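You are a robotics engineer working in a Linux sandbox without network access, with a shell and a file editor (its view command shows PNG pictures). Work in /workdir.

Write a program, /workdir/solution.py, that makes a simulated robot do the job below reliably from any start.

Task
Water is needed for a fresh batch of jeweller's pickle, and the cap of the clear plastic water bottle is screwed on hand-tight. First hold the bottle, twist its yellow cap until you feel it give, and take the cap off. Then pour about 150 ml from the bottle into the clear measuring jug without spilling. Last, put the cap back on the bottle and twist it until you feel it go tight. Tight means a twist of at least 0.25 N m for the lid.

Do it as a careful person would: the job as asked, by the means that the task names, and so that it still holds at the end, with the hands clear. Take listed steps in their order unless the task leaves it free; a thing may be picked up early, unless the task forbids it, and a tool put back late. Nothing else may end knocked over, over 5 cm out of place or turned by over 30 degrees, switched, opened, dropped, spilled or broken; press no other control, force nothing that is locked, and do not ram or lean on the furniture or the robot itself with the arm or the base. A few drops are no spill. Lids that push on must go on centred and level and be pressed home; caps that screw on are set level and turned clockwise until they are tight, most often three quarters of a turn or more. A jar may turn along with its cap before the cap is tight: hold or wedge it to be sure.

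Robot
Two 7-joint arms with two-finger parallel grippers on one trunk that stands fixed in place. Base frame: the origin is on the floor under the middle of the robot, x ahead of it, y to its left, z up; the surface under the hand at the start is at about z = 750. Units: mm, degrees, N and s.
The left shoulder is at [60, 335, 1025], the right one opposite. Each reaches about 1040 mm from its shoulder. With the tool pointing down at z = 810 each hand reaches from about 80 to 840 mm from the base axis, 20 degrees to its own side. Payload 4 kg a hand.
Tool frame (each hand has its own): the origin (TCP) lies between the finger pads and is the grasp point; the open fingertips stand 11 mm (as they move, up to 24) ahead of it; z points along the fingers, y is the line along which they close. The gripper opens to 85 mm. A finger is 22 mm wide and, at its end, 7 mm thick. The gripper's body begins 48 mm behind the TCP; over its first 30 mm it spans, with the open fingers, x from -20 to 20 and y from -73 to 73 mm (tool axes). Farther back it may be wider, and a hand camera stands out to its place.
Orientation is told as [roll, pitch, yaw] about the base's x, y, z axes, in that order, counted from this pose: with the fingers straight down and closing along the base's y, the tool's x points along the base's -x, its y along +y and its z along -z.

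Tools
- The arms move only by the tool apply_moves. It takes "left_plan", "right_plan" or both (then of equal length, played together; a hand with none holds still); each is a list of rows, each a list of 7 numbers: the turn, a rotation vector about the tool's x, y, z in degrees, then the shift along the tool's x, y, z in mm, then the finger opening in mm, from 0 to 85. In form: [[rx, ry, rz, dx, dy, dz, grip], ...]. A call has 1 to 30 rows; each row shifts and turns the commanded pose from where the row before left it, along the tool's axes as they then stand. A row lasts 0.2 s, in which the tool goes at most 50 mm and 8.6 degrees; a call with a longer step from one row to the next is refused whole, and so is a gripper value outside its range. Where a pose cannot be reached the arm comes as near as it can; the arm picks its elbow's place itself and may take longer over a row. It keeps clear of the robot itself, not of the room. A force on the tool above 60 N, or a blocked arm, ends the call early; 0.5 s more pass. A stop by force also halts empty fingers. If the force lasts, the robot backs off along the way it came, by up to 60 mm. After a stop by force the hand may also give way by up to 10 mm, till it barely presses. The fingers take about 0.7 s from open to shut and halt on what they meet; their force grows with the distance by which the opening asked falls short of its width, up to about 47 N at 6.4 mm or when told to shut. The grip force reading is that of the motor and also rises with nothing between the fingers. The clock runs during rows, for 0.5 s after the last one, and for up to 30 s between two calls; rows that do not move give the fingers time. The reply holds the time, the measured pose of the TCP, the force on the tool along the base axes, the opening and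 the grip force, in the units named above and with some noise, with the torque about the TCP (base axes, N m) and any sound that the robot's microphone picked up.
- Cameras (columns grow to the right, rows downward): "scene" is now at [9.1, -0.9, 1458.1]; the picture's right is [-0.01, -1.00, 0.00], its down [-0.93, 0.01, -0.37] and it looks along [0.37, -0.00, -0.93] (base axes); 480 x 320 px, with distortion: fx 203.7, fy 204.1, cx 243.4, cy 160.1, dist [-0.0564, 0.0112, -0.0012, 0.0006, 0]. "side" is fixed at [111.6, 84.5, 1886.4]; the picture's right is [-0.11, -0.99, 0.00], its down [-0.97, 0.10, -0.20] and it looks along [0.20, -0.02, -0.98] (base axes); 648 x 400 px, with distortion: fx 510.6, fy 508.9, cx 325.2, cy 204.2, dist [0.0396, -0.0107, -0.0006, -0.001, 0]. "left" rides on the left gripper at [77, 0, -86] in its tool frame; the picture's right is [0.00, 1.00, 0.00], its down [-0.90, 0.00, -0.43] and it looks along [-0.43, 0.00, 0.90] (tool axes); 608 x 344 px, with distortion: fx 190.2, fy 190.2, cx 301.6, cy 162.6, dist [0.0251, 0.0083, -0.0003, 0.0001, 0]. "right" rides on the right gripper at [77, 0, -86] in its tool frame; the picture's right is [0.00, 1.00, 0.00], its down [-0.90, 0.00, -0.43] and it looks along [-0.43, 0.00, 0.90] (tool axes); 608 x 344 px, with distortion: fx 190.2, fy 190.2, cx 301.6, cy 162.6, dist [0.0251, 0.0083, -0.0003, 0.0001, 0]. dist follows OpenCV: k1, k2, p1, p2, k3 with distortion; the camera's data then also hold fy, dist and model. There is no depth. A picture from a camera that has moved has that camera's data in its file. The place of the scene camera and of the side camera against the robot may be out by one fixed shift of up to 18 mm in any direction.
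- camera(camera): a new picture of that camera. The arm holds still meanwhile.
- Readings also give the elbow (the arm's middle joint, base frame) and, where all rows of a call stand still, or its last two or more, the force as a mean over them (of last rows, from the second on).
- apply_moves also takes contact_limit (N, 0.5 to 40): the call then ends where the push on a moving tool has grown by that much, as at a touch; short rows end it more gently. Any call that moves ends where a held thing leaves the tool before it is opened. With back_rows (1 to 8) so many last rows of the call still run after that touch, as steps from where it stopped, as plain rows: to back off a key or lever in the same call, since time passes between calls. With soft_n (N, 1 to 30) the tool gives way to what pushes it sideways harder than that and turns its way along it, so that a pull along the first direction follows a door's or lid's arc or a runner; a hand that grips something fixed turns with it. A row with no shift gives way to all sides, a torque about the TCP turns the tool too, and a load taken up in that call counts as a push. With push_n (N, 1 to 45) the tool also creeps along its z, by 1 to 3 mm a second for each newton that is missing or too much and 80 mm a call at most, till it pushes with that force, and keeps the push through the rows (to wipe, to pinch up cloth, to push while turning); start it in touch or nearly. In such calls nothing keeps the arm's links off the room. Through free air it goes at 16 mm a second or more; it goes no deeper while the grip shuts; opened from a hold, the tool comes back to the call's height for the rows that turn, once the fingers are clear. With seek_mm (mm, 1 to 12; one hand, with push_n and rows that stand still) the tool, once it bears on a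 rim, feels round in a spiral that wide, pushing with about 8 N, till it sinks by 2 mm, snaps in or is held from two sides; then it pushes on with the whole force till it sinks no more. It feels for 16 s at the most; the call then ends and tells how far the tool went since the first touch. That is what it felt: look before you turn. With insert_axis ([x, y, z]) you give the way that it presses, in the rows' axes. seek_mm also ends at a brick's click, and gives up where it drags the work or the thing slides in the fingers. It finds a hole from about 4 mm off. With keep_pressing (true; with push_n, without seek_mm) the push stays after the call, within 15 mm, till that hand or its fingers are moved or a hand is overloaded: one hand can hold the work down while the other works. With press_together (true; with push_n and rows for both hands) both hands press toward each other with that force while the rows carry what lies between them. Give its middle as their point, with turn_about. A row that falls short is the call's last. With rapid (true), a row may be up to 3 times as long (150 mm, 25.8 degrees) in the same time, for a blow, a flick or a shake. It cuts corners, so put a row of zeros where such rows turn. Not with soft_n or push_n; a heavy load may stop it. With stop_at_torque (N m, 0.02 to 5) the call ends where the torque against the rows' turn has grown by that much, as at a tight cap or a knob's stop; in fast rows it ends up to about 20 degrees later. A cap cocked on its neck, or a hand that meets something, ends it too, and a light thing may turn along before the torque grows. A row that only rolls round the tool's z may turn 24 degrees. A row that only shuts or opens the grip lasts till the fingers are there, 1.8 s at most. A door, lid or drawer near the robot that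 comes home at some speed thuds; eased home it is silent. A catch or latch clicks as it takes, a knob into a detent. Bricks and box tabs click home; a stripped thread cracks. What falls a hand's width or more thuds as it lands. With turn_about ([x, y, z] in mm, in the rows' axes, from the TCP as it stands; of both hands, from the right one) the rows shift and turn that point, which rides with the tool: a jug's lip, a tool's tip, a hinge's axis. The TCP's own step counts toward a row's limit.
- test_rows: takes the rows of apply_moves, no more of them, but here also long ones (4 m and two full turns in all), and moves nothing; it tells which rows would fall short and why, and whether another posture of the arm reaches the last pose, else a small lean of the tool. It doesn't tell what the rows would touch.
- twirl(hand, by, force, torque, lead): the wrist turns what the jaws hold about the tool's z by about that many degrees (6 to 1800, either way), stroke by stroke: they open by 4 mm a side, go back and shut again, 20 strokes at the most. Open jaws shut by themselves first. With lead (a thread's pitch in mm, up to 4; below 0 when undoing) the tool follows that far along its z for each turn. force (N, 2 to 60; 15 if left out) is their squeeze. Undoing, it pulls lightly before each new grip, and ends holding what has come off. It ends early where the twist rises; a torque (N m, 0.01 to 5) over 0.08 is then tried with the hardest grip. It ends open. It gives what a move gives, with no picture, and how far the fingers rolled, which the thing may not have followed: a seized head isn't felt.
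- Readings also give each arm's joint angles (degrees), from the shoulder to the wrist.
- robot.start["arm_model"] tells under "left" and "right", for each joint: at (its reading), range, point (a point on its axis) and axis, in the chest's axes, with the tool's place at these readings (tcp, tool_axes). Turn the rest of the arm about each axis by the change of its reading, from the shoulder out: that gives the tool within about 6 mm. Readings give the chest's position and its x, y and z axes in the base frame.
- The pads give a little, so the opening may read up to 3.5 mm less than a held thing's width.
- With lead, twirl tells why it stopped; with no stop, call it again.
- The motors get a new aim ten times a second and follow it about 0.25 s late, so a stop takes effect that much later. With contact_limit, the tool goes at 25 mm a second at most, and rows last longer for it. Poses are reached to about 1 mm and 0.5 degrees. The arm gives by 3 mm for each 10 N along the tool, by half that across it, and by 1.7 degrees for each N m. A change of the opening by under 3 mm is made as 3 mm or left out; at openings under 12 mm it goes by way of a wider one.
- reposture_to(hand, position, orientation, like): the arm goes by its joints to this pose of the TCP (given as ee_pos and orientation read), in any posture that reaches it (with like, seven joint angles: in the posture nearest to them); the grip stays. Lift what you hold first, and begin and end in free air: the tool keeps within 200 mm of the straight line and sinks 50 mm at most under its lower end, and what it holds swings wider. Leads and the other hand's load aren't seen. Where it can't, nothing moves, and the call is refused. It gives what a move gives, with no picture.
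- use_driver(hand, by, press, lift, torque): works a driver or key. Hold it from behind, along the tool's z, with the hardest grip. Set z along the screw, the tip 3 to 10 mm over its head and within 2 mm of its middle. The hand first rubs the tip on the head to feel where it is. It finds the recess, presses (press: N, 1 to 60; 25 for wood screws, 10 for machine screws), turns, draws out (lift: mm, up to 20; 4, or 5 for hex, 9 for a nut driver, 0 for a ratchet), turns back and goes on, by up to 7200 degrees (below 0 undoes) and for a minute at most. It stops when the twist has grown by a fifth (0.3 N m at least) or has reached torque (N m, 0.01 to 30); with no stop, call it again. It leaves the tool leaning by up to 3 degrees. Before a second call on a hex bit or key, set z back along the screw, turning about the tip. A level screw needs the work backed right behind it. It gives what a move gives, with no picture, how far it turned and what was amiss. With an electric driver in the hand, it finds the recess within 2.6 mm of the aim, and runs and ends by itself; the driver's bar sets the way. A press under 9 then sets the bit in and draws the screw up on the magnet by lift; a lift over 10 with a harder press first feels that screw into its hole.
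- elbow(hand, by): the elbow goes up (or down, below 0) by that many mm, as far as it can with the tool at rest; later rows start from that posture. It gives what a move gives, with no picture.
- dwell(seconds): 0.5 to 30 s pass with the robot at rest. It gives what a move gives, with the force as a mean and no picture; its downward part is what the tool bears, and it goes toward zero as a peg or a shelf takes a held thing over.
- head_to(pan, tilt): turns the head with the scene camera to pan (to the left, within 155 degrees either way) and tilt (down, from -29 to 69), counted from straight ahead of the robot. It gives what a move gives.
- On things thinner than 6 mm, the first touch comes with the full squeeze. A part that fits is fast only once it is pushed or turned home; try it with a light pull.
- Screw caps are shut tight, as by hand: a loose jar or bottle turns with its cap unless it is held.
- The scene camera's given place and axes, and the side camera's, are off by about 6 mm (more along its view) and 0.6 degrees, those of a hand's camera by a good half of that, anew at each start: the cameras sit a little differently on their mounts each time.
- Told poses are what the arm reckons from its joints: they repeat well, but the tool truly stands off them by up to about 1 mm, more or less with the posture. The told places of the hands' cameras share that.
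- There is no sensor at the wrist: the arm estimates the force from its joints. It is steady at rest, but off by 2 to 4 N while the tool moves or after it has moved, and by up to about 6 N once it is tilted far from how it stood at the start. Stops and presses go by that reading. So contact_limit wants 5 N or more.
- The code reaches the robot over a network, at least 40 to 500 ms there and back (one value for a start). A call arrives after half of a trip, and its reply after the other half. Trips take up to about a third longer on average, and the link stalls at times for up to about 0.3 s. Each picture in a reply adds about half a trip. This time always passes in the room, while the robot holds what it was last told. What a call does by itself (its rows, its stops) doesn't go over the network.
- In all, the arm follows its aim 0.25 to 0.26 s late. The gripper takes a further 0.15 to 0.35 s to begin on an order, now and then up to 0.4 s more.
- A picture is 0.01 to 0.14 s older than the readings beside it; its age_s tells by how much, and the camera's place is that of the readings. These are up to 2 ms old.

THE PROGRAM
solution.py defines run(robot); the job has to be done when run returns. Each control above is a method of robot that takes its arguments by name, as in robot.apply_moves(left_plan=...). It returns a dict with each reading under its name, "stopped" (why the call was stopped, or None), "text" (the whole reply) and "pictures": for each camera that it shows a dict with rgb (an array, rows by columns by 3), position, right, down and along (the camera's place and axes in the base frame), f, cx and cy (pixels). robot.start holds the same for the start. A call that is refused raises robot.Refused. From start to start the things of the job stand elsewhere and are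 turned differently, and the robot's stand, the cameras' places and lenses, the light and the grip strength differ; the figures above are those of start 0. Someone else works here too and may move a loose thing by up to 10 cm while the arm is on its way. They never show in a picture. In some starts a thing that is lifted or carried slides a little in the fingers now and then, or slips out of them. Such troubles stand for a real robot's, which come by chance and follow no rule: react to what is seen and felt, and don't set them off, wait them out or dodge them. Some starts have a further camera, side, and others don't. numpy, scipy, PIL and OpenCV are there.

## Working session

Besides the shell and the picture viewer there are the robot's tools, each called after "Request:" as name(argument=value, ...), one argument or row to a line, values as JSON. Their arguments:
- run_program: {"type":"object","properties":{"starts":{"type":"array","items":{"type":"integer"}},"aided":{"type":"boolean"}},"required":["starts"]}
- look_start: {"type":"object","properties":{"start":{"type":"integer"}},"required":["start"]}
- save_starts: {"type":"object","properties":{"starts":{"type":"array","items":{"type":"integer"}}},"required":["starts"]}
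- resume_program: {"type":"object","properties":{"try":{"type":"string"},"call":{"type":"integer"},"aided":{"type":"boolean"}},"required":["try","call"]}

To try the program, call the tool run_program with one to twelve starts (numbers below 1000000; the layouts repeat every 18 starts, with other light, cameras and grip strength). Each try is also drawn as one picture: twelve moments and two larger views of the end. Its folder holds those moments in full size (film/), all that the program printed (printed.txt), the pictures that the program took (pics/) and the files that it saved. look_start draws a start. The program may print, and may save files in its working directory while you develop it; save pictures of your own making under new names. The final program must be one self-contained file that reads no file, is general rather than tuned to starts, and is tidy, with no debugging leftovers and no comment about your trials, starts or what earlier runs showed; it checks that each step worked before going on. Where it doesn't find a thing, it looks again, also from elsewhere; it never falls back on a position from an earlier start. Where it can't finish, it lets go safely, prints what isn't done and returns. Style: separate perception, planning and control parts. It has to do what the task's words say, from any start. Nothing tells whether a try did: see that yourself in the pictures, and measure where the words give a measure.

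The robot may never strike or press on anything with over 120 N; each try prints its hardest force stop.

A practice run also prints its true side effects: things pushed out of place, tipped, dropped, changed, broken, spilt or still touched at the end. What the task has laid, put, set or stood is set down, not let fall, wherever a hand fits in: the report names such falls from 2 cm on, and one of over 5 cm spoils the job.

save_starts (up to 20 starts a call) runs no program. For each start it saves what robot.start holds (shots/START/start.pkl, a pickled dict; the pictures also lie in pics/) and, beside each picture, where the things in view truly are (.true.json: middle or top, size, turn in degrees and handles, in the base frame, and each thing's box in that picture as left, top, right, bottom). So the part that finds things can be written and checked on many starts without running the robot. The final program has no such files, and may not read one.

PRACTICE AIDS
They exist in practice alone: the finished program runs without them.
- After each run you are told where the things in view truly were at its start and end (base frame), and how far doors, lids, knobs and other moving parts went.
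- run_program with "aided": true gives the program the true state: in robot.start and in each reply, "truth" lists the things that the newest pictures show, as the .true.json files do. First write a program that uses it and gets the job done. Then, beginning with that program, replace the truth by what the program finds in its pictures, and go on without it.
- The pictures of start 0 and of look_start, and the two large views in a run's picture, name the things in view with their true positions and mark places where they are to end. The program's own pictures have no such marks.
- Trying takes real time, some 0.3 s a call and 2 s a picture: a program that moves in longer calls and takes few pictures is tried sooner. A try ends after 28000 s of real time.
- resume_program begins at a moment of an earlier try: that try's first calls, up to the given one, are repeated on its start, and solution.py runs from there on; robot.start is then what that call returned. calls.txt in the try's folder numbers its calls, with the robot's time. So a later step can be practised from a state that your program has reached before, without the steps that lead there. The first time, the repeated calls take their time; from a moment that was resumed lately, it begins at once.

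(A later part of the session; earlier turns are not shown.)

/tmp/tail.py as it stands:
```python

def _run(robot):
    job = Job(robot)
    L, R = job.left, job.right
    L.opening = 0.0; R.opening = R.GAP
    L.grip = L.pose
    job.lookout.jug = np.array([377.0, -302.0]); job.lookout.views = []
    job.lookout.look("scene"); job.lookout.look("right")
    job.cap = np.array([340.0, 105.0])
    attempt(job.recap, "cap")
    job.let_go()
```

```bash
cd /workdir; sed -n 1,520p src/main.py
```

```text
"""Uncap the water bottle, pour 150 ml into the measuring jug, and cap the bottle again.

The left hand holds the bottle from the side and reads its water level with the hand camera;
the right hand works the cap from above. Units: mm, degrees, ml, N and N m, in the base frame.
"""
from contextlib import suppress
from functools import cached_property, partial
from typing import NamedTuple

import cv2
import numpy as np
from scipy import ndimage, optimize
from scipy.spatial.transform import Rotation

# ======================================================================================
# The things and the robot
# ======================================================================================

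TABLE = 750.0
DOSE = 150.0
DOSE_TOLERANCE = 8.0
TIGHT_TORQUE = 0.6
LOOSE_TORQUE = 0.4
LEAST_TURN = 200.0  # a cap that binds sooner is cocked


class Band(NamedTuple):
    """An upright yellow cylinder on the bottle; heights count from the bottle's foot."""
    radius: float
    bottom: float
    top: float
    least_size: float = 1.0  # how small it may look


CAP = Band(15.5, 198.0, 215.5)  # with the tamper ring under it
RING = Band(15.0, 197.5, 202.0)  # stays on the neck
LOOSE_CAP = Band(15.5, 0.0, 12.5, 0.8)  # on the table, flat or on its edge
CAP_WIDTH = 31.3
CAP_LEAD = 3.2
CAP_GRIP_HEIGHT = TABLE + 226.0
CAP_REST_HEIGHT = TABLE + 23.0  # the same grip, with the cap on the table
CAP_TURN_HEIGHT = TABLE + 219.0  # the middle of a cap that stands on the mouth
CAP_SLIDE_LIMIT = 8.0
CAP_EDGE_MARGIN = 190.0  # from the table's edge, as a loose cap may roll
CAP_SUNK = 7.3  # a loose cap lies lower than this, once it is over the neck and not on its rim

BOTTLE_RADIUS = 32.0
BOTTLE_WIDTH = 59.0
MOUTH_HEIGHT = 212.0
MOUTH_RADIUS = 11.5
INSIDE_HEIGHTS = (2.0, 128.0, 134.0, 140.0, 150.0, 160.0, 170.0, 180.0, 188.0, MOUTH_HEIGHT)
INSIDE_RADII = (30.0, 30.0, 29.2, 27.7, 24.0, 20.0, 16.0, 12.5, MOUTH_RADIUS, MOUTH_RADIUS)
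BODY_GRIP_HEIGHT = 114.0
BODY_GRIP_PITCH = 15.0
BODY_GRIP_DRAG = 3.8  # the closing fingers lean the neck this far away from the hand
BOTTLE_SLIDE_LIMITS = (14.0, 14.0, 22.0, 22.0)  # lift by lift

JUG_RIM = (58.5, 142.0)  # radius and height
JUG_FOOT = (48.5, 4.0)
JUG_HANDLE_REACH = 105.0
JUG_SUPPORT = 0.55  # of its edges in a picture
WATER_CONTRAST = 0.025
RING_CONTRAST = 0.08

CLUTTER_HEIGHT = TABLE + 130.0
LOOK_HEIGHT = TABLE + 300.0
TRAVEL_HEIGHT = TABLE + 380.0
JUG_AREA = ((390.0, -100.0), (240.0, 480.0))  # middle and half sizes
JUG_SPOTS = ((360.0, -380.0), (360.0, -120.0))  # to search from
BOTTLE_SPOTS = ((340.0, 40.0), (340.0, 300.0))
CAP_SPOTS = ((340.0, -220.0), (340.0, 20.0))

SHOULDER = {"left": np.array([60.0, 332.0, 1025.0]), "right": np.array([60.0, -332.0, 1025.0])}
UPPER_ARM, FOREARM, HAND_LENGTH = 420.8, 314.3, 309.5
# Distance behind the TCP, half width and half thickness of the open hand and the wrist.
HAND_OUTLINE = ((-11, 55, 11), (20, 65, 15), (50, 75, 20), (80, 75, 25), (110, 60, 40),
                (150, 48, 48), (190, 48, 48), (230, 48, 48), (270, 52, 52), (310, 55, 55),
                (350, 45, 45))
CAMERA_OUTLINE = tuple((x, y, -65) for x in (60, 80, 105) for y in (-28, 0, 28))
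OPEN = 85.0
UP = np.array([0.0, 0.0, 1.0])
FINGERS_DOWN = np.diag([-1.0, 1.0, -1.0])


class Trouble(Exception):
    """A step did not work and could not be put right."""


# ======================================================================================
# Geometry
# ======================================================================================

class Pose(NamedTuple):
    position: np.ndarray
    rotation: np.ndarray

    def shifted(self, shift):
        return Pose(self.position + shift, self.rotation)

    def at_height(self, height):
        return Pose(point(self.position, height), self.rotation)

    def rolled(self, angle):
        return Pose(self.position, self.rotation @ turn(UP, angle))

    def to_base(self, points):
        return self.position + np.asarray(points, float) @ self.rotation.T

    def to_tool(self, points):
        return (np.asarray(points, float) - self.position) @ self.rotation


def point(place, height):
    return np.array([place[0], place[1], height], float)


def heading(azimuth):
    angle = np.radians(azimuth)
    return np.stack([np.cos(angle), np.sin(angle), np.zeros_like(angle)], -1)


def turn(axis, angle):
    return Rotation.from_rotvec(np.asarray(axis, float) * angle, degrees=True).as_matrix()


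def turn_between(first, second):
    return Rotation.from_matrix(first.T @ second).as_rotvec(degrees=True)


def distance(first, second):
    return np.linalg.norm(np.subtract(first, second), axis=-1)


def wrap(angle):
    return (angle + 180.0) % 360.0 - 180.0


def grid(xs, ys):
    return np.stack(np.meshgrid(xs, ys, indexing="ij"), -1).astype(float)


def lifted(places, height):
    return np.concatenate([places, np.full(places.shape[:-1] + (1,), float(height))], -1)


# ======================================================================================
# Perception
# ======================================================================================

class Blob(NamedTuple):
    """The convex outline of a yellow patch in a picture, in pixels."""
    middle: np.ndarray
    area: float
    width: float
    bottom: float
    corners: np.ndarray
    colour: float = 1.0


def outline_of(pixels):
    hull = cv2.convexHull(np.asarray(pixels, np.float32))
    moments = cv2.moments(hull)
    area = max(moments["m00"], 1e-6)
    middle = np.array([moments["m10"], moments["m01"]]) / area
    return Blob(middle, area, np.ptp(pixels[:, 0]), pixels[:, 1].max(), hull[:, 0])


class View:
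    """A picture with its camera model and the images that are derived from it."""

    def __init__(self, picture):
        self.rgb = np.asarray(picture["rgb"], np.float32)
        self.origin = np.array(picture["position"], float)
        self.axes = np.array([picture["right"], picture["down"], picture["along"]], float)
        self.focal = np.array([picture["f"], picture.get("fy", picture["f"])], float)
        self.centre = np.array([picture["cx"], picture["cy"]], float)
        self.lens = np.array(picture.get("dist", np.zeros(5)), float)

    def _distort(self, flat):
        k1, k2, p1, p2, k3 = self.lens
        x, y = flat[..., 0], flat[..., 1]
        r2 = x * x + y * y
        gain = 1 + r2 * (k1 + r2 * (k2 + r2 * k3))
        return np.stack([x * gain + 2 * p1 * x * y + p2 * (r2 + 2 * x * x),
                         y * gain + p1 * (r2 + 2 * y * y) + 2 * p2 * x * y], -1)

    def project(self, points):
        """Pixels of points; what lies far outside the field of view lands outside the picture."""
        local = (np.asarray(points, float) - self.origin) @ self.axes.T
        flat = local[..., :2] / np.maximum(local[..., 2:], 1e-3)
        outside = (flat ** 2).sum(-1, keepdims=True) > 5.0
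        return np.where(outside, -999.0, self.centre + self.focal * self._distort(flat))

    def ray(self, pixel):
        seen = (np.asarray(pixel, float) - self.centre) / self.focal
        flat = seen
        for _ in range(12):
            flat = flat + seen - self._distort(flat)
        direction = np.append(flat, 1.0) @ self.axes
        return direction / np.linalg.norm(direction)

    @staticmethod
    def sample(image, pixels):
        """Values of an image at pixels, and zero outside it."""
        where = [pixels[..., 1], pixels[..., 0]]
        return ndimage.map_coordinates(image, where, order=1, output=np.float32)

    def _log(self, blur):
        return np.log(cv2.GaussianBlur(self.rgb, (0, 0), blur) + 6.0)

    @cached_property
    def yellowness(self):
        red, green, blue = np.moveaxis(cv2.GaussianBlur(self.rgb, (0, 0), 0.7), -1, 0)
        return (np.minimum(red, green) - blue) / (np.maximum(red, green) + 12.0)

    @cached_property
    def yellow_blobs(self):
        """Patches of the cap's yellow, each cut out where its colour has fallen by half."""
        zoom = 2
        fine = cv2.resize(cv2.GaussianBlur(self.rgb, (0, 0), 0.7), None, fx=zoom, fy=zoom)
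        red, green, blue = np.moveaxis(fine, -1, 0)
        chroma = np.minimum(red, green) - blue
        purity = chroma / (np.maximum(red, green) + 12.0)
        pure = ndimage.binary_closing((purity > 0.38) & (green < 1.12 * red), np.ones((5, 5)))
        labels, _ = ndimage.label(pure)
        corners = np.array([[0.2, 0.2], [0.2, 0.8], [0.8, 0.2], [0.8, 0.8]])
        blobs = []
        for label, spans in enumerate(ndimage.find_objects(labels), 1):
            box = tuple(slice(max(span.start - 4, 0), span.stop + 4) for span in spans)
            core = labels[box] == label
            if core.sum() < 12 * zoom ** 2:
                continue
            ground, body = np.median(chroma[box][~core]), np.percentile(chroma[box][core], 25)
            rows, columns = np.nonzero(ndimage.binary_dilation(core, iterations=3)
                                       & (chroma[box] >= min(body, (ground + body) / 2)))
            pixels = np.column_stack([columns + box[1].start, rows + box[0].start])
            outline = outline_of((pixels[:, None] + corners).reshape(-1, 2) / zoom - 0.5)
            blobs.append(outline._replace(colour=np.percentile(purity[box][core], 80)))
        return blobs

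    @cached_property
    def edge_field(self):
        """Edge directions as doubled angles; faint and strong edges count almost alike."""
        grey = self._log(0.8).mean(-1)
        gx, gy = cv2.Sobel(grey, cv2.CV_32F, 1, 0), cv2.Sobel(grey, cv2.CV_32F, 0, 1)
        energy = gx * gx + gy * gy
        weight = 1.0 / (energy + 4.0 * np.median(energy) + 1e-9)
        return [cv2.GaussianBlur(part * weight, (0, 0), 1.0)
                for part in (gx * gx - gy * gy, 2 * gx * gy)]

    def edge_support(self, points, tangents):
        """How well the picture's edges run along a curve, point by point, from -1 to 1."""
        pixels = self.project(points)
        along = self.project(points + tangents) - pixels
        tx, ty = np.moveaxis(along / (np.linalg.norm(along, axis=-1, keepdims=True) + 1e-9), -1, 0)
        cosine, sine = (self.sample(part, pixels) for part in self.edge_field)
        return -(cosine * (tx * tx - ty * ty) + sine * 2 * tx * ty)

    @cached_property
    def water_tint(self):
        """Green against red, which tells water from air, less the label's strong blue."""
        red, green, blue = np.moveaxis(self._log(0.8), -1, 0)
        label = np.maximum(blue - green - np.median(blue - green) - 0.15, 0.0)
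        return green - red - 0.6 * label

    def bare_table(self, seeds):
        """Mask of the smooth, wood-coloured surface that most of the seed places lie on."""
        log = self._log(1.2)
        features = np.dstack([log.mean(-1), log[..., 0] - log[..., 1], log[..., 1] - log[..., 2]])
        pixels = self.project(lifted(seeds, TABLE)).astype(int)
        columns, rows = pixels[((pixels >= 0) & (pixels < log.shape[1::-1])).all(-1)].T
        warm = features[rows, columns][features[rows, columns, 1] > 0.02]
        if len(warm) < 30:
            return np.zeros(log.shape[:2], np.float32)
        light, redness, yellowness = np.moveaxis(features - np.median(warm, 0), -1, 0)
        pale = (light > 0.7) | (light - 2.0 * redness > 0.7)
        wooden = (~pale & (light > -0.9) & (redness > -0.14) & (redness < 0.22)
                  & (abs(yellowness - 0.6 * redness) < 0.08))
        slopes = [cv2.Sobel(features * np.float32([1, 3, 3]), cv2.CV_32F, *order) / 8
                  for order in ((0, 1), (1, 0))]
        smooth = np.sqrt(np.square(slopes).sum((0, -1))) < 0.05
        labels, count = ndimage.label(ndimage.binary_opening(wooden & smooth, np.ones((3, 3))))
        typical = ((abs(light) < 0.3) & (abs(redness) < 0.06))[rows, columns]
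        seeded = np.bincount(labels[rows, columns], typical, count + 1) > 0.1 * len(rows)
        seeded[0] = False
        rest, _ = ndimage.label(~seeded[labels], np.ones((3, 3)))
        specks = np.bincount(rest.ravel()) < 60
        return (seeded[labels] | specks[rest]).astype(np.float32)


CIRCLE = heading(np.arange(0.0, 360.0, 9.0))


def band_outline(view, band, foot):
    """The outline that a band of the upright bottle has in a view."""
    rims = [foot + band.radius * CIRCLE + height * UP for height in (band.bottom, band.top)]
    return outline_of(view.project(np.concatenate(rims)))


def place_from_above(view, blob, band):
    """Where a standing bottle is if the blob is its band, and the blob's relative size."""
    def on_band(pixel):
        ray = view.ray(pixel)
        drop = TABLE + (band.bottom + band.top) / 2 - view.origin[2]
        return (view.origin + ray * drop / min(ray[2], -0.05))[:2]

    seen = place = on_band(blob.middle)
    for _ in range(3):
        expected = band_outline(view, band, point(place, TABLE))
        place = place + seen - on_band(expected.middle)
    return place, np.sqrt(blob.area / expected.area)


def within_work_area(place):
    return 120.0 < place[0] < 700.0 and abs(place[1]) < 600.0


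def cap_sightings(view, band):
    """Places where the view may show the cap, each with its likeness from 0 to 1."""
    sightings = []
    for blob in view.yellow_blobs:
        place, size = place_from_above(view, blob, band)
        if within_work_area(place) and 0.5 < size < 1.5:
            colour = np.clip((blob.colour - 0.35) / 0.25, 0.1, 1.0)
            misfit = np.log(size / np.clip(size, band.least_size, 1.0))
            sightings.append((place, colour * np.exp(-(misfit / 0.35) ** 2)))
    return sightings


def cap_candidates(views, band):
    """Places of the cap, those first on which the views agree best."""
    sightings = [cap_sightings(view, band) for view in views]

    def support(place):
        return sum(max((likeness * np.exp(-(distance(place, other) / 40.0) ** 2)
                        for other, likeness in seen), default=0.0) for seen in sightings)

    candidates = []
    for place in sorted((place for seen in sightings for place, _ in seen), key=support)[::-1]:
        if support(place) > 0.25 and all(distance(place, other) > 40.0 for other in candidates):
            candidates.append(place)
    return candidates


def cap_near(view, guess, band=CAP, reach=170.0):
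    """The place of the cap in a near view from above, or None."""
    near = [(likeness * np.exp(-(distance(place, guess) / reach) ** 2), place)
            for place, likeness in cap_sightings(view, band)
            if likeness > 0.5 and distance(place, guess) < reach]
    return max(near, key=lambda pair: pair[0])[1] if near else None


def standing_cap_azimuth(views, place):
    """The way that a loose cap faces, if it is slim in all views from above; None if it is flat."""
    azimuths = np.arange(0.0, 180.0, 3.0)
    widths = np.zeros(len(azimuths))
    for view in views:
        for blob in view.yellow_blobs:
            if distance(place_from_above(view, blob, LOOSE_CAP)[0], place) < 20.0:
                rays = np.array([view.ray(corner) for corner in blob.corners])
                widths = np.maximum(widths, np.ptp(rays / rays[:, 2:] @ heading(azimuths).T, 0))
    note("slim", widths.min() / max(widths.max(), 1e-9), azimuths[np.argmin(widths)])
    return azimuths[np.argmin(widths)] if widths.min() < 0.75 * widths.max() else None


def neck_near(view, guess):
    """The place of the open neck in a near view from above, by its thin ring, or None."""
    steps = np.arange(-24.0, 24.1, 0.4)
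    places = guess + grid(steps, steps)
    middles = lifted(places, TABLE + (RING.bottom + RING.top) / 2)[..., None, :]
    on_ring, outside = (view.sample(view.yellowness, view.project(middles + radius * CIRCLE))
                        for radius in (RING.radius - 0.7, RING.radius + 3.0))
    score = (on_ring - outside).mean(-1)
    best = np.unravel_index(np.argmax(score), score.shape)
    note("neck", score[best])
    return places[best] if score[best] > RING_CONTRAST else None


def band_offset(view, band, foot):
    """How far a band that the left camera sees from its side lies off its place, or None."""
    def misfit(offset, blob):
        expected = band_outline(view, band, foot + offset)
        return [expected.middle[0] - blob.middle[0], expected.bottom - blob.bottom,
                expected.width - blob.width]

    width = band_outline(view, band, foot).width
    fits = [optimize.least_squares(misfit, np.ones(3), diff_step=0.02, args=(blob,), max_nfev=20).x
            for blob in view.yellow_blobs if 0.6 * width < blob.width < 1.5 * width]
    return min(fits, key=np.linalg.norm, default=None)


def cap_is_at(view, place):
    """Whether a view from the side shows the cap at a place."""
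    offset = band_offset(view, CAP, point(place, TABLE))
    if offset is None:
        return False
    sight = point(place, TABLE + CAP.bottom) - view.origin
    along = offset @ sight / (sight @ sight)
    note("approach", along, offset - along * sight)
    return abs(along) < 0.22 and np.linalg.norm(offset - along * sight) < 15.0


def held_cap_depth(view, hand):
    """How far ahead of the TCP the top of a held cap is, from its far edge, or None."""
    depths = np.arange(-25.0, 30.0, 0.25)
    edges = CAP.radius * heading(np.arange(160.0, 201.0, 5.0)) + depths[:, None, None] * UP
    colour = view.sample(view.yellowness, view.project(hand.to_base(edges))).mean(-1)
    rise = ndimage.gaussian_filter1d(np.clip(colour, 0.13, 0.38), 4.0, order=1)
    return depths[np.argmax(rise)] if rise.max() > 0.006 else None


def held_cap_is_hollow(view, hand, depth):
    """Whether a held cap shows its shaded inside within a bright rim, and so is upside down."""
    radii = np.array([8.0, 9.0, 10.0, 13.0, 14.0])[:, None, None]
    arcs = radii * heading(np.arange(130.0, 231.0, 10.0)) + depth * UP
    light = view.sample(view.rgb.mean(-1), view.project(hand.to_base(arcs))).mean(-1)
    note("hollow", np.mean(light[:3]) / max(light[3:]))
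    return np.mean(light[:3]) < 0.65 * max(light[3:])


def jug_likeness(view, places):
    """Edge support for the jug's rim, foot and flanks, if it stood at each of the places."""
    feet = lifted(places, TABLE)[..., None, :]
    tangents = np.cross(UP, CIRCLE)
    score = sum(view.edge_support(feet + radius * CIRCLE + height * UP, tangents).mean(-1)
                for radius, height in (JUG_RIM, JUG_FOOT))
    flare = (JUG_RIM[0] - JUG_FOOT[0]) / (JUG_RIM[1] - JUG_FOOT[1])
    eye = view.origin - feet[..., 0, :]
    cone = (JUG_FOOT[0] + flare * eye[..., 2]) / np.maximum(np.hypot(eye[..., 0], eye[..., 1]), 1)
    spread = np.arccos(np.minimum(cone, 1.0))
    heights = np.linspace(10.0, JUG_RIM[1] - 7.0, 10)[:, None]
    for sign in (-1, 1):
        bearing = np.degrees(np.arctan2(eye[..., 1], eye[..., 0]) + sign * spread)
        out = heading(bearing)[..., None, :]
        flank = feet + out * (JUG_FOOT[0] + flare * heights) + heights * UP
        score += 0.25 * (cone < 0.9) * view.edge_support(flank, out * flare + UP).mean(-1)
    return score


def best_jug_place(views, middle, span):
    """The likeliest place of the jug around a middle, and its mean support in the views."""
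    steps = [np.arange(-half, half + 1.0, 5.0) for half in span]
    places = np.asarray(middle) + grid(*steps)
    score = sum(ndimage.maximum_filter(jug_likeness(view, places), 3) for view in views)
    score = ndimage.uniform_filter(score, 3) / len(views)
    best = np.unravel_index(np.argmax(score), score.shape)
    return places[best], score[best]


def water_level(view, foot):
    """Height of the water in the upright bottle, and the contrast of its surface's outline."""
    away = foot - view.origin
    arc = heading(np.degrees(np.arctan2(away[1], away[0])) + np.arange(-125.0, 126.0, 5.0))
    levels = np.arange(15.0, 175.0, 0.5)
    radii = np.interp(levels, INSIDE_HEIGHTS, INSIDE_RADII)
    rims = foot + levels[:, None, None] * UP + radii[:, None, None] * arc
    pixels = view.project(rims)
    outward = view.project(rims + arc) - pixels
    outward /= np.linalg.norm(outward, axis=-1, keepdims=True) + 1e-9
    step = sum(-np.sign(margin) / 2 * view.sample(view.water_tint, pixels + margin * outward)
               for margin in (-2.0, -1.0, 1.0, 2.0))
    contrast = ndimage.gaussian_filter1d(np.clip(step, -0.08, 0.08).mean(-1), 2.0)
    best = np.argmax(contrast)
    return levels[best], contrast[best]


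class Inspection(NamedTuple):
    """What the left camera shows of the open bottle; the slide is in the tool's axes."""
    volume: float
    slide: np.ndarray

    @property
    def has_slid(self):
        return np.hypot(self.slide[0] / 1.4, self.slide[2] / 3.0) > 1.0


class TableMap:
    """How tall things may be on each spot of the table, carved out of several views.

    The thing that is to be handled, at the given place, is left out.
    """

    CELL = 5.0
    CORNER = np.array([-100.0, -750.0])
    LEVELS = (170.0, 130.0, 85.0, 45.0, 0.0)
    TALLEST = 200.0

    def __init__(self, views, place):
        self.places = self.CORNER + self.CELL * grid(np.arange(180), np.arange(310))
        seeds = self.places[distance(self.places, place) < 170.0]
        self.heights = np.full(self.places.shape[:2], self.TALLEST)
        for view in views:
            bare = view.bare_table(seeds)
            for level in self.LEVELS:
                seen = view.sample(bare, view.project(lifted(self.places, TABLE + level))) > 0.5
                self.heights[seen] = np.minimum(self.heights[seen], level)
        edge = self._front_edge(place)
        self.front = self.places[edge, 0, 0]
        self.heights[distance(self.places, place) < BOTTLE_RADIUS + 25.0] = 0.0
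        self.bare = ndimage.binary_closing(self.heights == 0.0, np.ones((4, 4)))
        self.bare[:edge] = False
        self.heights[self.bare] = 0.0
        self._clear_front(edge)

    def _front_edge(self, place):
        """The row at which the table ends, on the way from a place toward the robot."""
        row, column = self._cells(np.asarray(place))
        shares = (self.heights[:row + 1, max(column - 70, 0):column + 30] == 0.0).mean(-1)
        inside = np.flatnonzero(shares >= 0.7 * shares.max())[-1]
        return np.flatnonzero(np.append(True, shares[:inside] < 0.4 * shares.max()))[-1]

    def _clear_front(self, edge):
        """Nothing stands before the table's front edge, nor beside its front strip."""
        on_table = np.flatnonzero(self.bare.sum(0) > 15)
        if len(on_table):
            self.heights[:edge + 4] = 0.0
            self.heights[:edge + 30, on_table[-1] - 3:] = 0.0

    def add(self, place, radius, height):
        covered = distance(self.places, place[:2]) < radius
```

```bash
cd /workdir; cat src/main.py src/devtail.py /tmp/tail.py > solution.py; sed -n 520,1010p src/main.py
```

```text
        covered = distance(self.places, place[:2]) < radius
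        self.heights[covered] = np.maximum(self.heights[covered], height)
        self.bare[covered] = False

    def _cells(self, points):
        cells = np.rint((points[..., :2] - self.CORNER) / self.CELL).astype(int)
        return tuple(np.moveaxis(np.clip(cells, 0, np.array(self.heights.shape) - 1), -1, 0))

    def is_bare(self, points):
        return self.bare[self._cells(points)]

    def is_free(self, points):
        return self.heights[self._cells(points)] <= points[..., 2] - TABLE


# ======================================================================================
# Planning
# ======================================================================================

def wrist_reach(side, pose):
    return distance(pose.position - HAND_LENGTH * pose.rotation[:, 2], SHOULDER[side])


def joint_angles(side, pose, flipped=False):
    """The posture with the elbow on top; flipped chooses the wrist's other branch."""
    reach = pose.position - HAND_LENGTH * pose.rotation[:, 2] - SHOULDER[side]
    span = np.clip(np.linalg.norm(reach), UPPER_ARM - FOREARM + 1, UPPER_ARM + FOREARM - 1)
    bend = np.arccos((span ** 2 - UPPER_ARM ** 2 - FOREARM ** 2) / (2 * UPPER_ARM * FOREARM))
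    rise = np.arctan2(FOREARM * np.sin(bend), UPPER_ARM + FOREARM * np.cos(bend))
    swing = np.degrees(np.arctan2(reach[1], reach[0]))
    lean = np.degrees(np.arctan2(np.hypot(reach[0], reach[1]), reach[2]) - rise)
    forearm = turn(UP, swing) @ turn((0, 1, 0), lean + np.degrees(bend))
    hand = forearm.T @ pose.rotation @ turn(UP, 180.0)
    twist = np.degrees(np.arctan2(hand[1, 2], hand[0, 2]))
    nod = np.degrees(np.arccos(np.clip(hand[2, 2], -1.0, 1.0)))
    roll = np.degrees(np.arctan2(hand[2, 1], -hand[2, 0]))
    if flipped:
        twist, nod, roll = wrap(twist + 180.0), -nod, wrap(roll + 180.0)
    sign = 1.0 if side == "left" else -1.0
    return np.array([-sign * swing, lean, 0.0, np.degrees(bend), sign * twist, nod, sign * roll])


def tool_pose(side, angles):
    """The pose that the joint angles give."""
    sign = 1.0 if side == "left" else -1.0
    q1, q2, q3, q4, q5, q6, q7 = angles
    upper = turn(UP, -sign * q1) @ turn((0, 1, 0), q2)
    fore = upper @ turn(UP, sign * q3) @ turn((0, 1, 0), q4)
    hand = fore @ turn(UP, sign * q5) @ turn((0, 1, 0), q6) @ turn(UP, sign * q7 + 180.0)
    links = UPPER_ARM * upper + FOREARM * fore + HAND_LENGTH * hand
    return Pose(SHOULDER[side] + links[:, 2], hand)


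def strain(side, poses):
    """By how many degrees the joints leave their easy ranges in poses with a flipped wrist."""
    bend, twist, nod, roll = np.abs([joint_angles(side, pose, True)[3:] for pose in poses]).T
    excess = (bend - 125.0, 50.0 - bend, twist - 115.0, 28.0 - nod, nod - 105.0, roll - 110.0)
    return sum(max(values.max(), 0.0) for values in excess)


def overhead_pose(side, place, height, wrist=0.0):
    """Fingers straight down over a place, rolled so that the last joint stands at wrist."""
    pose = Pose(point(place, height), FINGERS_DOWN)
    sign = 1.0 if side == "left" else -1.0
    return pose.rolled(sign * (wrist - joint_angles(side, pose)[6]))


def side_grip(position, azimuth, pitch):
    """A hand that points along an azimuth and down by a pitch, with its camera on top."""
    sine, cosine = np.sin(np.radians(pitch)), np.cos(np.radians(pitch))
    along, top = heading(azimuth) * cosine - UP * sine, heading(azimuth) * sine + UP * cosine
    return Pose(position, np.column_stack([top, np.cross(along, top), along]))


def body_grip(place, azimuth):
    """The left hand round the standing bottle."""
    return side_grip(point(place, TABLE + BODY_GRIP_HEIGHT), azimuth, BODY_GRIP_PITCH)


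def approach_pose(grip, back, up):
    """A side grip, drawn back on the level and raised."""
    level = point(grip.rotation[:, 2], 0.0)
    return grip.shifted(up * UP - back * level / np.linalg.norm(level))


APPROACH = ((110.0, 150.0), (75.0, 75.0), (40.0, 15.0))  # back and up from the grip
FOOT_IN_TOOL = body_grip((0.0, 0.0), 0.0).to_tool(TABLE * UP)


def hand_surface(margin, faces):
    """Points on the hand's back (face -1), in its middle (0) or on its camera's side (1)."""
    return np.array([[face * thickness, share * (width + margin), -behind]
                     for behind, width, thickness in HAND_OUTLINE
                     for share in (-1.0, -0.5, 0.0, 0.5, 1.0) for face in faces])


def plan_work_place(table, bottle, jug):
    """The place nearest to the bottle where both hands can work on it, and the grip's azimuth."""
    steps = np.arange(-300.0, 301.0, 10.0)
    places = (bottle + grid(steps, steps)).reshape(-1, 2)
    places = places[distance(places, SHOULDER["right"][:2]) < 620.0]
    stays = distance(places, bottle) < 1.0
    disc = np.concatenate([radius * CIRCLE[::2, :2] for radius in (0.0, 25.0, 50.0)])
    fits = stays | (distance(places, jug) > 190.0)
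    for share in np.linspace(0.2, 1.0, 9):
        passed = bottle + share * (places - bottle)
        fits &= stays | (table.is_bare(passed[:, None] + disc).all(-1)
                         & (distance(passed, jug) > min(160.0, distance(bottle, jug) - 5.0)))
    places, stays = places[fits], stays[fits]
    options = []
    for azimuth in np.arange(-115.0, -54.0, 5.0):
        grip = body_grip((0.0, 0.0), azimuth)
        good = np.ones(len(places), bool)
        for back, up in APPROACH + ((0.0, 0.0),):
            pose = approach_pose(grip, back, up)
            hand = lifted(places, 0.0)[:, None] + pose.to_base(hand_surface(10.0, (-1,)))
            good &= table.is_free(hand).all(-1)
            good &= (distance(hand[..., :2], jug) > 110.0).all(-1)
            good &= wrist_reach("left", pose.shifted(lifted(places, 0.0))) > 280.0
        cost = distance(places, bottle) + 100.0 * ~stays + abs(azimuth + 90.0)
        options += [(value, azimuth, place) for value, place in zip(cost[good], places[good])]
    if not options:
        return None
    _, azimuth, place = min(options, key=lambda option: option[0])
    return place, azimuth


def add_work_place(table, grip, jug):
    """Enter the jug, the bottle and the left hand that holds it in a map."""
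    table.add(jug, JUG_HANDLE_REACH, JUG_RIM[1] + 10.0)
    table.add(grip.position, BOTTLE_RADIUS + 14.0, MOUTH_HEIGHT + 20.0)
    for spot in hand_surface(-12.0, (0,)):
        height = MOUTH_HEIGHT + 20.0 if spot[2] > -50.0 else TRAVEL_HEIGHT - TABLE
        table.add(grip.to_base(spot), 26.0, height)
    return table


def blockage(table, positions, rotation):
    """How many points of a hand would meet something if it came down to each of the positions."""
    outline = np.concatenate([hand_surface(0.0, (-1, 1)), CAMERA_OUTLINE])
    return (~table.is_free(positions[..., None, :] + outline @ rotation.T)).sum(-1)


def plan_cap_rest(table, bottle, rotation):
    """The right hand's pose for laying the cap on a roomy, safe spot near the bottle, or None."""
    steps = np.arange(-300.0, 301.0, 10.0)
    places = (bottle + grid(steps, steps)).reshape(-1, 2)
    reach = distance(places, SHOULDER["right"][:2])
    places = places[(reach > 300.0) & (reach < 620.0) & (places[:, 1] < bottle[1])]
    radii = np.arange(0.0, 81.0, 10.0)
    bare = table.is_bare(places[:, None, None] + radii[:, None, None] * CIRCLE[:, :2]).all(-1)
    room = 10.0 * np.cumprod(bare, -1).sum(-1) - 10.0
    exposure = np.maximum(table.front + CAP_EDGE_MARGIN - places[:, 0], 0.0)
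    options = []
    for roll in (0.0, 45.0, -45.0, 90.0, 135.0):
        rolled = rotation @ turn(UP, roll)
        good = (room >= 30.0) & (blockage(table, lifted(places, CAP_REST_HEIGHT), rolled) == 0)
        cost = abs(distance(places, bottle) - 160.0) - 2.0 * room + 1.2 * exposure + 0.2 * abs(roll)
        options += [(value, Pose(point(place, CAP_REST_HEIGHT), rolled))
                    for value, place in zip(cost[good], places[good])]
    return min(options, key=lambda option: option[0])[1] if options else None


def plan_descents(table, strokes, height):
    """The right hand at the start of each stroke in several rolls, with the most room first."""
    options = []
    for stroke in lifted(np.array(strokes), height):
        for roll in np.arange(0.0, 360.0, 45.0):
            pose = Pose(stroke[0], FINGERS_DOWN).rolled(roll)
            wrist = joint_angles("right", pose)[6]
            if abs(wrist) < 165.0:
                cost = blockage(table, stroke, pose.rotation).sum() + abs(wrist - 65.0) / 180.0
                options.append((cost, pose))
    return [pose for _, pose in sorted(options, key=lambda option: option[0])]


def plan_cap_pick(table, place):
    """Grips for a cap that lies flat."""
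    return plan_descents(table, [[place]], CAP_REST_HEIGHT)


def plan_cap_push(table, place, azimuth):
    """Poses before either face of a standing cap, with the fingertips near its top."""
    strokes = [[place + aside * heading(azimuth)[:2], place] for aside in (-30.0, 30.0)]
    return plan_descents(table, strokes, CAP_REST_HEIGHT + 23.0)


def plan_cap_turn(table, neck):
    """The right hand level round a cap that stands on the mouth, with room for half a roll."""
    def cost(grip):
        roll = joint_angles("right", grip, True)[6]
        return (5.0 * blockage(table, *grip.rolled(180.0)) + max(10.0 - abs(roll), 0.0)
                + strain("right", [grip, approach_pose(grip, 60.0, 0.0)]))

    return min((side_grip(point(neck, CAP_TURN_HEIGHT) - 8.0 * heading(azimuth), azimuth, 0.5)
                for azimuth in np.arange(75.0, 136.0, 5.0)), key=cost)


def standby_pose(jug):
    """Where the right hand keeps out of the left one's way, with the jug in its view."""
    place = np.clip(jug[0], 280.0, 400.0), np.clip(jug[1] - 190.0, -620.0, -230.0)
    return Pose(point(place, TABLE + 330.0), FINGERS_DOWN).rolled(180.0)


SLICE = 0.5
SLICE_HEIGHTS = np.arange(INSIDE_HEIGHTS[0] + SLICE / 2, MOUTH_HEIGHT, SLICE)
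SLICE_RADII = np.interp(SLICE_HEIGHTS, INSIDE_HEIGHTS, INSIDE_RADII)


def volume_below(level):
    volumes = np.cumsum(np.pi * SLICE_RADII ** 2) * SLICE / 1000.0
    return np.interp(level, SLICE_HEIGHTS + SLICE / 2, volumes)


def volume_kept(tilt):
    """What the open bottle can hold at a tilt from upright."""
    sine, cosine = np.sin(np.radians(tilt)), np.cos(np.radians(tilt))
    floor = SLICE_HEIGHTS * cosine - SLICE_RADII * sine
    surface = floor[SLICE_HEIGHTS > 150.0].max()
    wet = np.arccos(np.clip(1.0 - (surface - floor) / (SLICE_RADII * sine), -1.0, 1.0))
    return (SLICE_RADII ** 2 * (wet - np.sin(wet) * np.cos(wet))).sum() * SLICE / 1000.0


def tilt_keeping(volume):
    """The tilt at which the open bottle just holds a volume."""
    volume = np.clip(volume, volume_kept(104.0), volume_kept(20.0))
    return optimize.brentq(lambda tilt: volume_kept(tilt) - volume, 19.0, 105.0)


class Dosing:
    """Chooses the tilts that pour the dose, and learns from the levels that they leave."""

    LAG = 2.0  # the water stops this many degrees before its surface reaches the lip
    FIRST_SHARE = 0.7

    def __init__(self, full):
        self.full = self.left = full
        self.lags = [self.LAG]

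    @property
    def poured(self):
        return self.full - self.left

    def next_tilts(self):
        """The tilt at which the water starts to run, and the tilt to go to; rather too little."""
        aim = DOSE if self.poured > 0.0 else self.FIRST_SHARE * DOSE
        lag = min(self.lags[-1], np.mean(self.lags))
        return tilt_keeping(self.left) + lag, tilt_keeping(self.full - aim) + lag

    def learn(self, tilt, volume):
        """Take in a reading after a tilt, as far as it is believable."""
        if volume is not None:
            self.lags.append(np.clip(tilt - tilt_keeping(volume), self.LAG - 1.2, self.LAG + 1.2))
        self.left = min(self.left, volume_kept(tilt - self.lags[-1]))


class Pouring:
    """Poses of the left hand that roll the bottle onto one finger, with its lip over the jug."""

    LIP_SETBACK = 18.0
    FLOOR = TABLE + JUG_RIM[1] + 12.0
    SLIDE_MARGIN = 22.0

    def __init__(self, jug, azimuth):
        self.jug = jug
        self.upright = body_grip((0.0, 0.0), azimuth).rotation
        self.forward = heading(azimuth - 90.0)
        foot = self.upright @ FOOT_IN_TOOL
        self.lip = foot + MOUTH_HEIGHT * UP + MOUTH_RADIUS * self.forward
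        heel = foot - self.SLIDE_MARGIN * UP + BOTTLE_RADIUS * self.forward
        knuckles = [self.upright @ (0.0, side, -50.0) for side in (-68.0, 68.0)]
        self.extremes = np.array([heel] + knuckles)

    def pose(self, tilt):
        tip = turn(np.cross(UP, self.forward), tilt)
        position = point(self.jug, 0.0) - self.LIP_SETBACK * self.forward - tip @ self.lip
        height = self.FLOOR - (self.extremes @ tip.T)[:, 2].min()
        return Pose(point(position, height), tip @ self.upright)

    def tilt_of(self, pose):
        return np.linalg.norm(turn_between(self.upright, pose.rotation))

    def path(self, start, end, step):
        count = int(abs(end - start) / step) + 1
        return [self.pose(tilt) for tilt in np.linspace(start, end, count + 1)[1:]]


def plan_pouring(jug):
    """The way to pour that is easiest on the left arm's joints."""
    def cost(azimuth):
        poses = map(Pouring(jug, azimuth).pose, range(0, 101, 10))
        return strain("left", poses) + 0.1 * abs(azimuth + 95.0)

    return Pouring(jug, min(np.arange(-135.0, -74.0, 5.0), key=cost))


def carry_path(start, end):
    """A level way for the left hand between two upright poses, bowed away from its shoulder."""
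    swing = turn_between(start.rotation, end.rotation)
    path = []
    for share in np.linspace(0.0, 1.0, 13)[1:-1]:
        pose = Pose(start.position + share * (end.position - start.position),
                    start.rotation @ turn(swing, share))
        while wrist_reach("left", pose) < 285.0:
            pose = pose.shifted((4.0, 0.0, 3.0))
        path.append(pose)
    return path + [end]


# ======================================================================================
# Control
# ======================================================================================

class Link:
    """The robot with its newest readings."""

    def __init__(self, robot):
        self.robot = robot
        self.readings = dict(robot.start)
        self.aims = {}  # the commanded poses, where they are known to differ from the measured ones

    def call(self, control, **arguments):
        try:
            reply = getattr(self.robot, control)(**arguments)
        except self.robot.Refused as refusal:
            raise Trouble(f"the robot refused {control}: {refusal}") from refusal
        self.readings.update(reply)
        if reply.get("stopped") or "push_n" in arguments:
            self.aims.clear()
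        return reply

    def look(self, camera):
        return View(self.call("camera", camera=camera)["pictures"][camera])


class Arm:
    """One arm, commanded by poses in the base frame."""

    def __init__(self, link, side):
        self.link, self.side = link, side
        self.opening = OPEN

    def reading(self, name):
        return np.array(self.link.readings[f"{self.side}_{name}"], float)

    @property
    def pose(self):
        rotation = Rotation.from_euler("xyz", self.reading("orientation"), degrees=True)
        return Pose(self.reading("ee_pos"), rotation.as_matrix() @ FINGERS_DOWN)

    @property
    def aim(self):
        return self.link.aims.get(self.side) or self.pose

    def look(self):
        return self.link.look(self.side)

    def play(self, steps, **limits):
        """Play rows of turns and shifts; True if a limit or an obstacle stopped them."""
        aim = self.aim
        for step in np.array(steps, float):
            aim = Pose(aim.to_base(step[3:]), aim.rotation @ turn(step[:3], 1.0))
        self.link.aims[self.side] = aim
        rows = [[*map(float, step), self.opening] for step in steps]
        for first in range(0, len(rows), 30):
            plan = {f"{self.side}_plan": rows[first:first + 30]}
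            if self.link.call("apply_moves", **plan, **limits)["stopped"]:
                return True
        return False

    def follow(self, path, speed=35.0, spin=6.0, **limits):
        """Pass through poses at up to speed mm and spin degrees a row; True if stopped."""
        steps, last = [], self.aim
        for pose in path:
            shift, swing = pose.position - last.position, turn_between(last.rotation, pose.rotation)
            count = int(max(np.linalg.norm(shift) / speed, np.linalg.norm(swing) / spin)) + 1
            for index in range(count):
                rotation = last.rotation @ turn(swing, index / count)
                steps.append([*(swing / count), *(shift @ rotation / count)])
            last = pose
        return self.play(steps, **limits)

    def go(self, *path, **pace):
        """Move through free air and check the arrival."""
        if not self.follow(path, **pace) and not self.is_at(path[-1]):
            self.link.aims.pop(self.side)
            self.follow(path[-1:], **pace)
        if not self.is_at(path[-1]):
            raise Trouble(f"the {self.side} hand did not get to {path[-1].position.round()}")

    def is_at(self, pose):
        return (distance(self.pose.position, pose.position) < 4.0
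                and np.linalg.norm(turn_between(self.pose.rotation, pose.rotation)) < 2.5)

    def _reposture(self, pose, like):
        """Go to a pose in the posture nearest to the given one; False if no way is found."""
        angles = Rotation.from_matrix(pose.rotation @ FINGERS_DOWN).as_euler("xyz", degrees=True)
        with suppress(Trouble):
            self.link.call("reposture_to", hand=self.side, position=pose.position.tolist(),
                           orientation=angles.tolist(), like=like.tolist())
            self.link.aims[self.side] = pose
            return True
        return False

    def swing_to(self, pose, flipped=False):
        """Go by the joints to a pose in free air, in stages if the robot finds no way at once."""
        goal = joint_angles(self.side, pose, flipped)
        floor = min(self.pose.position[2], pose.position[2])
        for _ in range(8):
            if self._reposture(pose, goal):
                break
            start = self.reading("joint angles")
            for share in (0.3, 0.45, 0.6, 0.75, 0.15):
                like = start + share * (goal - start)
                stage = tool_pose(self.side, like)
                if self._reposture(stage.at_height(max(stage.position[2], floor)), like):
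                    break
        else:
            raise Trouble(f"the {self.side} arm found no way to {pose.position.round()}")
        if not self.is_at(pose):
            self.link.aims.pop(self.side)
            self.go(pose)

    def hover(self, place, height, wrist=0.0):
        self.swing_to(overhead_pose(self.side, place, height, wrist))

    def rise_to(self, height, **pace):
        if self.pose.position[2] < height:
            self.go(self.aim.at_height(height), **pace)

    def lower_to(self, pose):
        """Lower what the hand holds to where it should stand; True if it was felt to land."""
        self.follow([pose.shifted(-8.0 * UP)], speed=2.0, contact_limit=6.0)
        return self.pose.position[2] > pose.position[2] - 5.0

    def jaws(self, opening):
        self.opening = float(opening)
        self.rest(1)

    def holds(self, width):
        return 0.94 < self.reading("width") / width < 1.12 and self.reading("grip_force") > 6.0

    def shut_on(self, width):
        """Feel for a thing of about that width, and grip it hard only if it is there."""
        for opening in (0.9 * width, 0.0):
            self.jaws(opening)
            if not self.holds(width):
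                return False
        return True

    def rest(self, rows, **limits):
        self.play(np.zeros((rows, 6)), **limits)


class Lookout:
    """Finds the jug and the bottle, and keeps the views that show the table as it now is."""

    def __init__(self, link):
        self.link = link
        self.views = [View(picture) for picture in link.readings["pictures"].values()]
        self.jug = None
        self.jug_marks = {}  # by camera: where and how clearly it sees the jug from afar

    def look(self, camera):
        self.views.append(self.link.look(camera))
        return self.views[-1]

    def look_anew(self, arm, spots):
        """Forget the old views, and look from the head and from above each of the spots."""
        self.views = []
        for spot in spots:
            self.look("scene")
            arm.hover(spot, TRAVEL_HEIGHT)
            self.look(arm.side)

    def find_jug(self, arm):
        """Measure the jug from above, confirm it from afar, and leave the arm at standby."""
        self.link.call("head_to", pan=0.0, tilt=62.0)
        self.look("scene")
        for spots in ((), JUG_SPOTS, JUG_SPOTS[::-1]):
            if spots:
                self.look_anew(arm, spots)
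            guess, _ = best_jug_place(self.views, *JUG_AREA)
            arm.hover(guess, LOOK_HEIGHT + 30.0)
            self.jug, support = best_jug_place([self.look(arm.side)], guess, (130.0, 130.0))
            arm.swing_to(standby_pose(self.jug))
            marks = {camera: best_jug_place([self.look(camera)], self.jug, (30.0, 30.0))
                     for camera in (arm.side, "scene")}
            self.jug_marks = {name: mark for name, mark in marks.items() if mark[1] > JUG_SUPPORT}
            note("jug", guess, self.jug, support, list(marks.values()))
            if self.jug_marks and support > 0.8 * JUG_SUPPORT:
```

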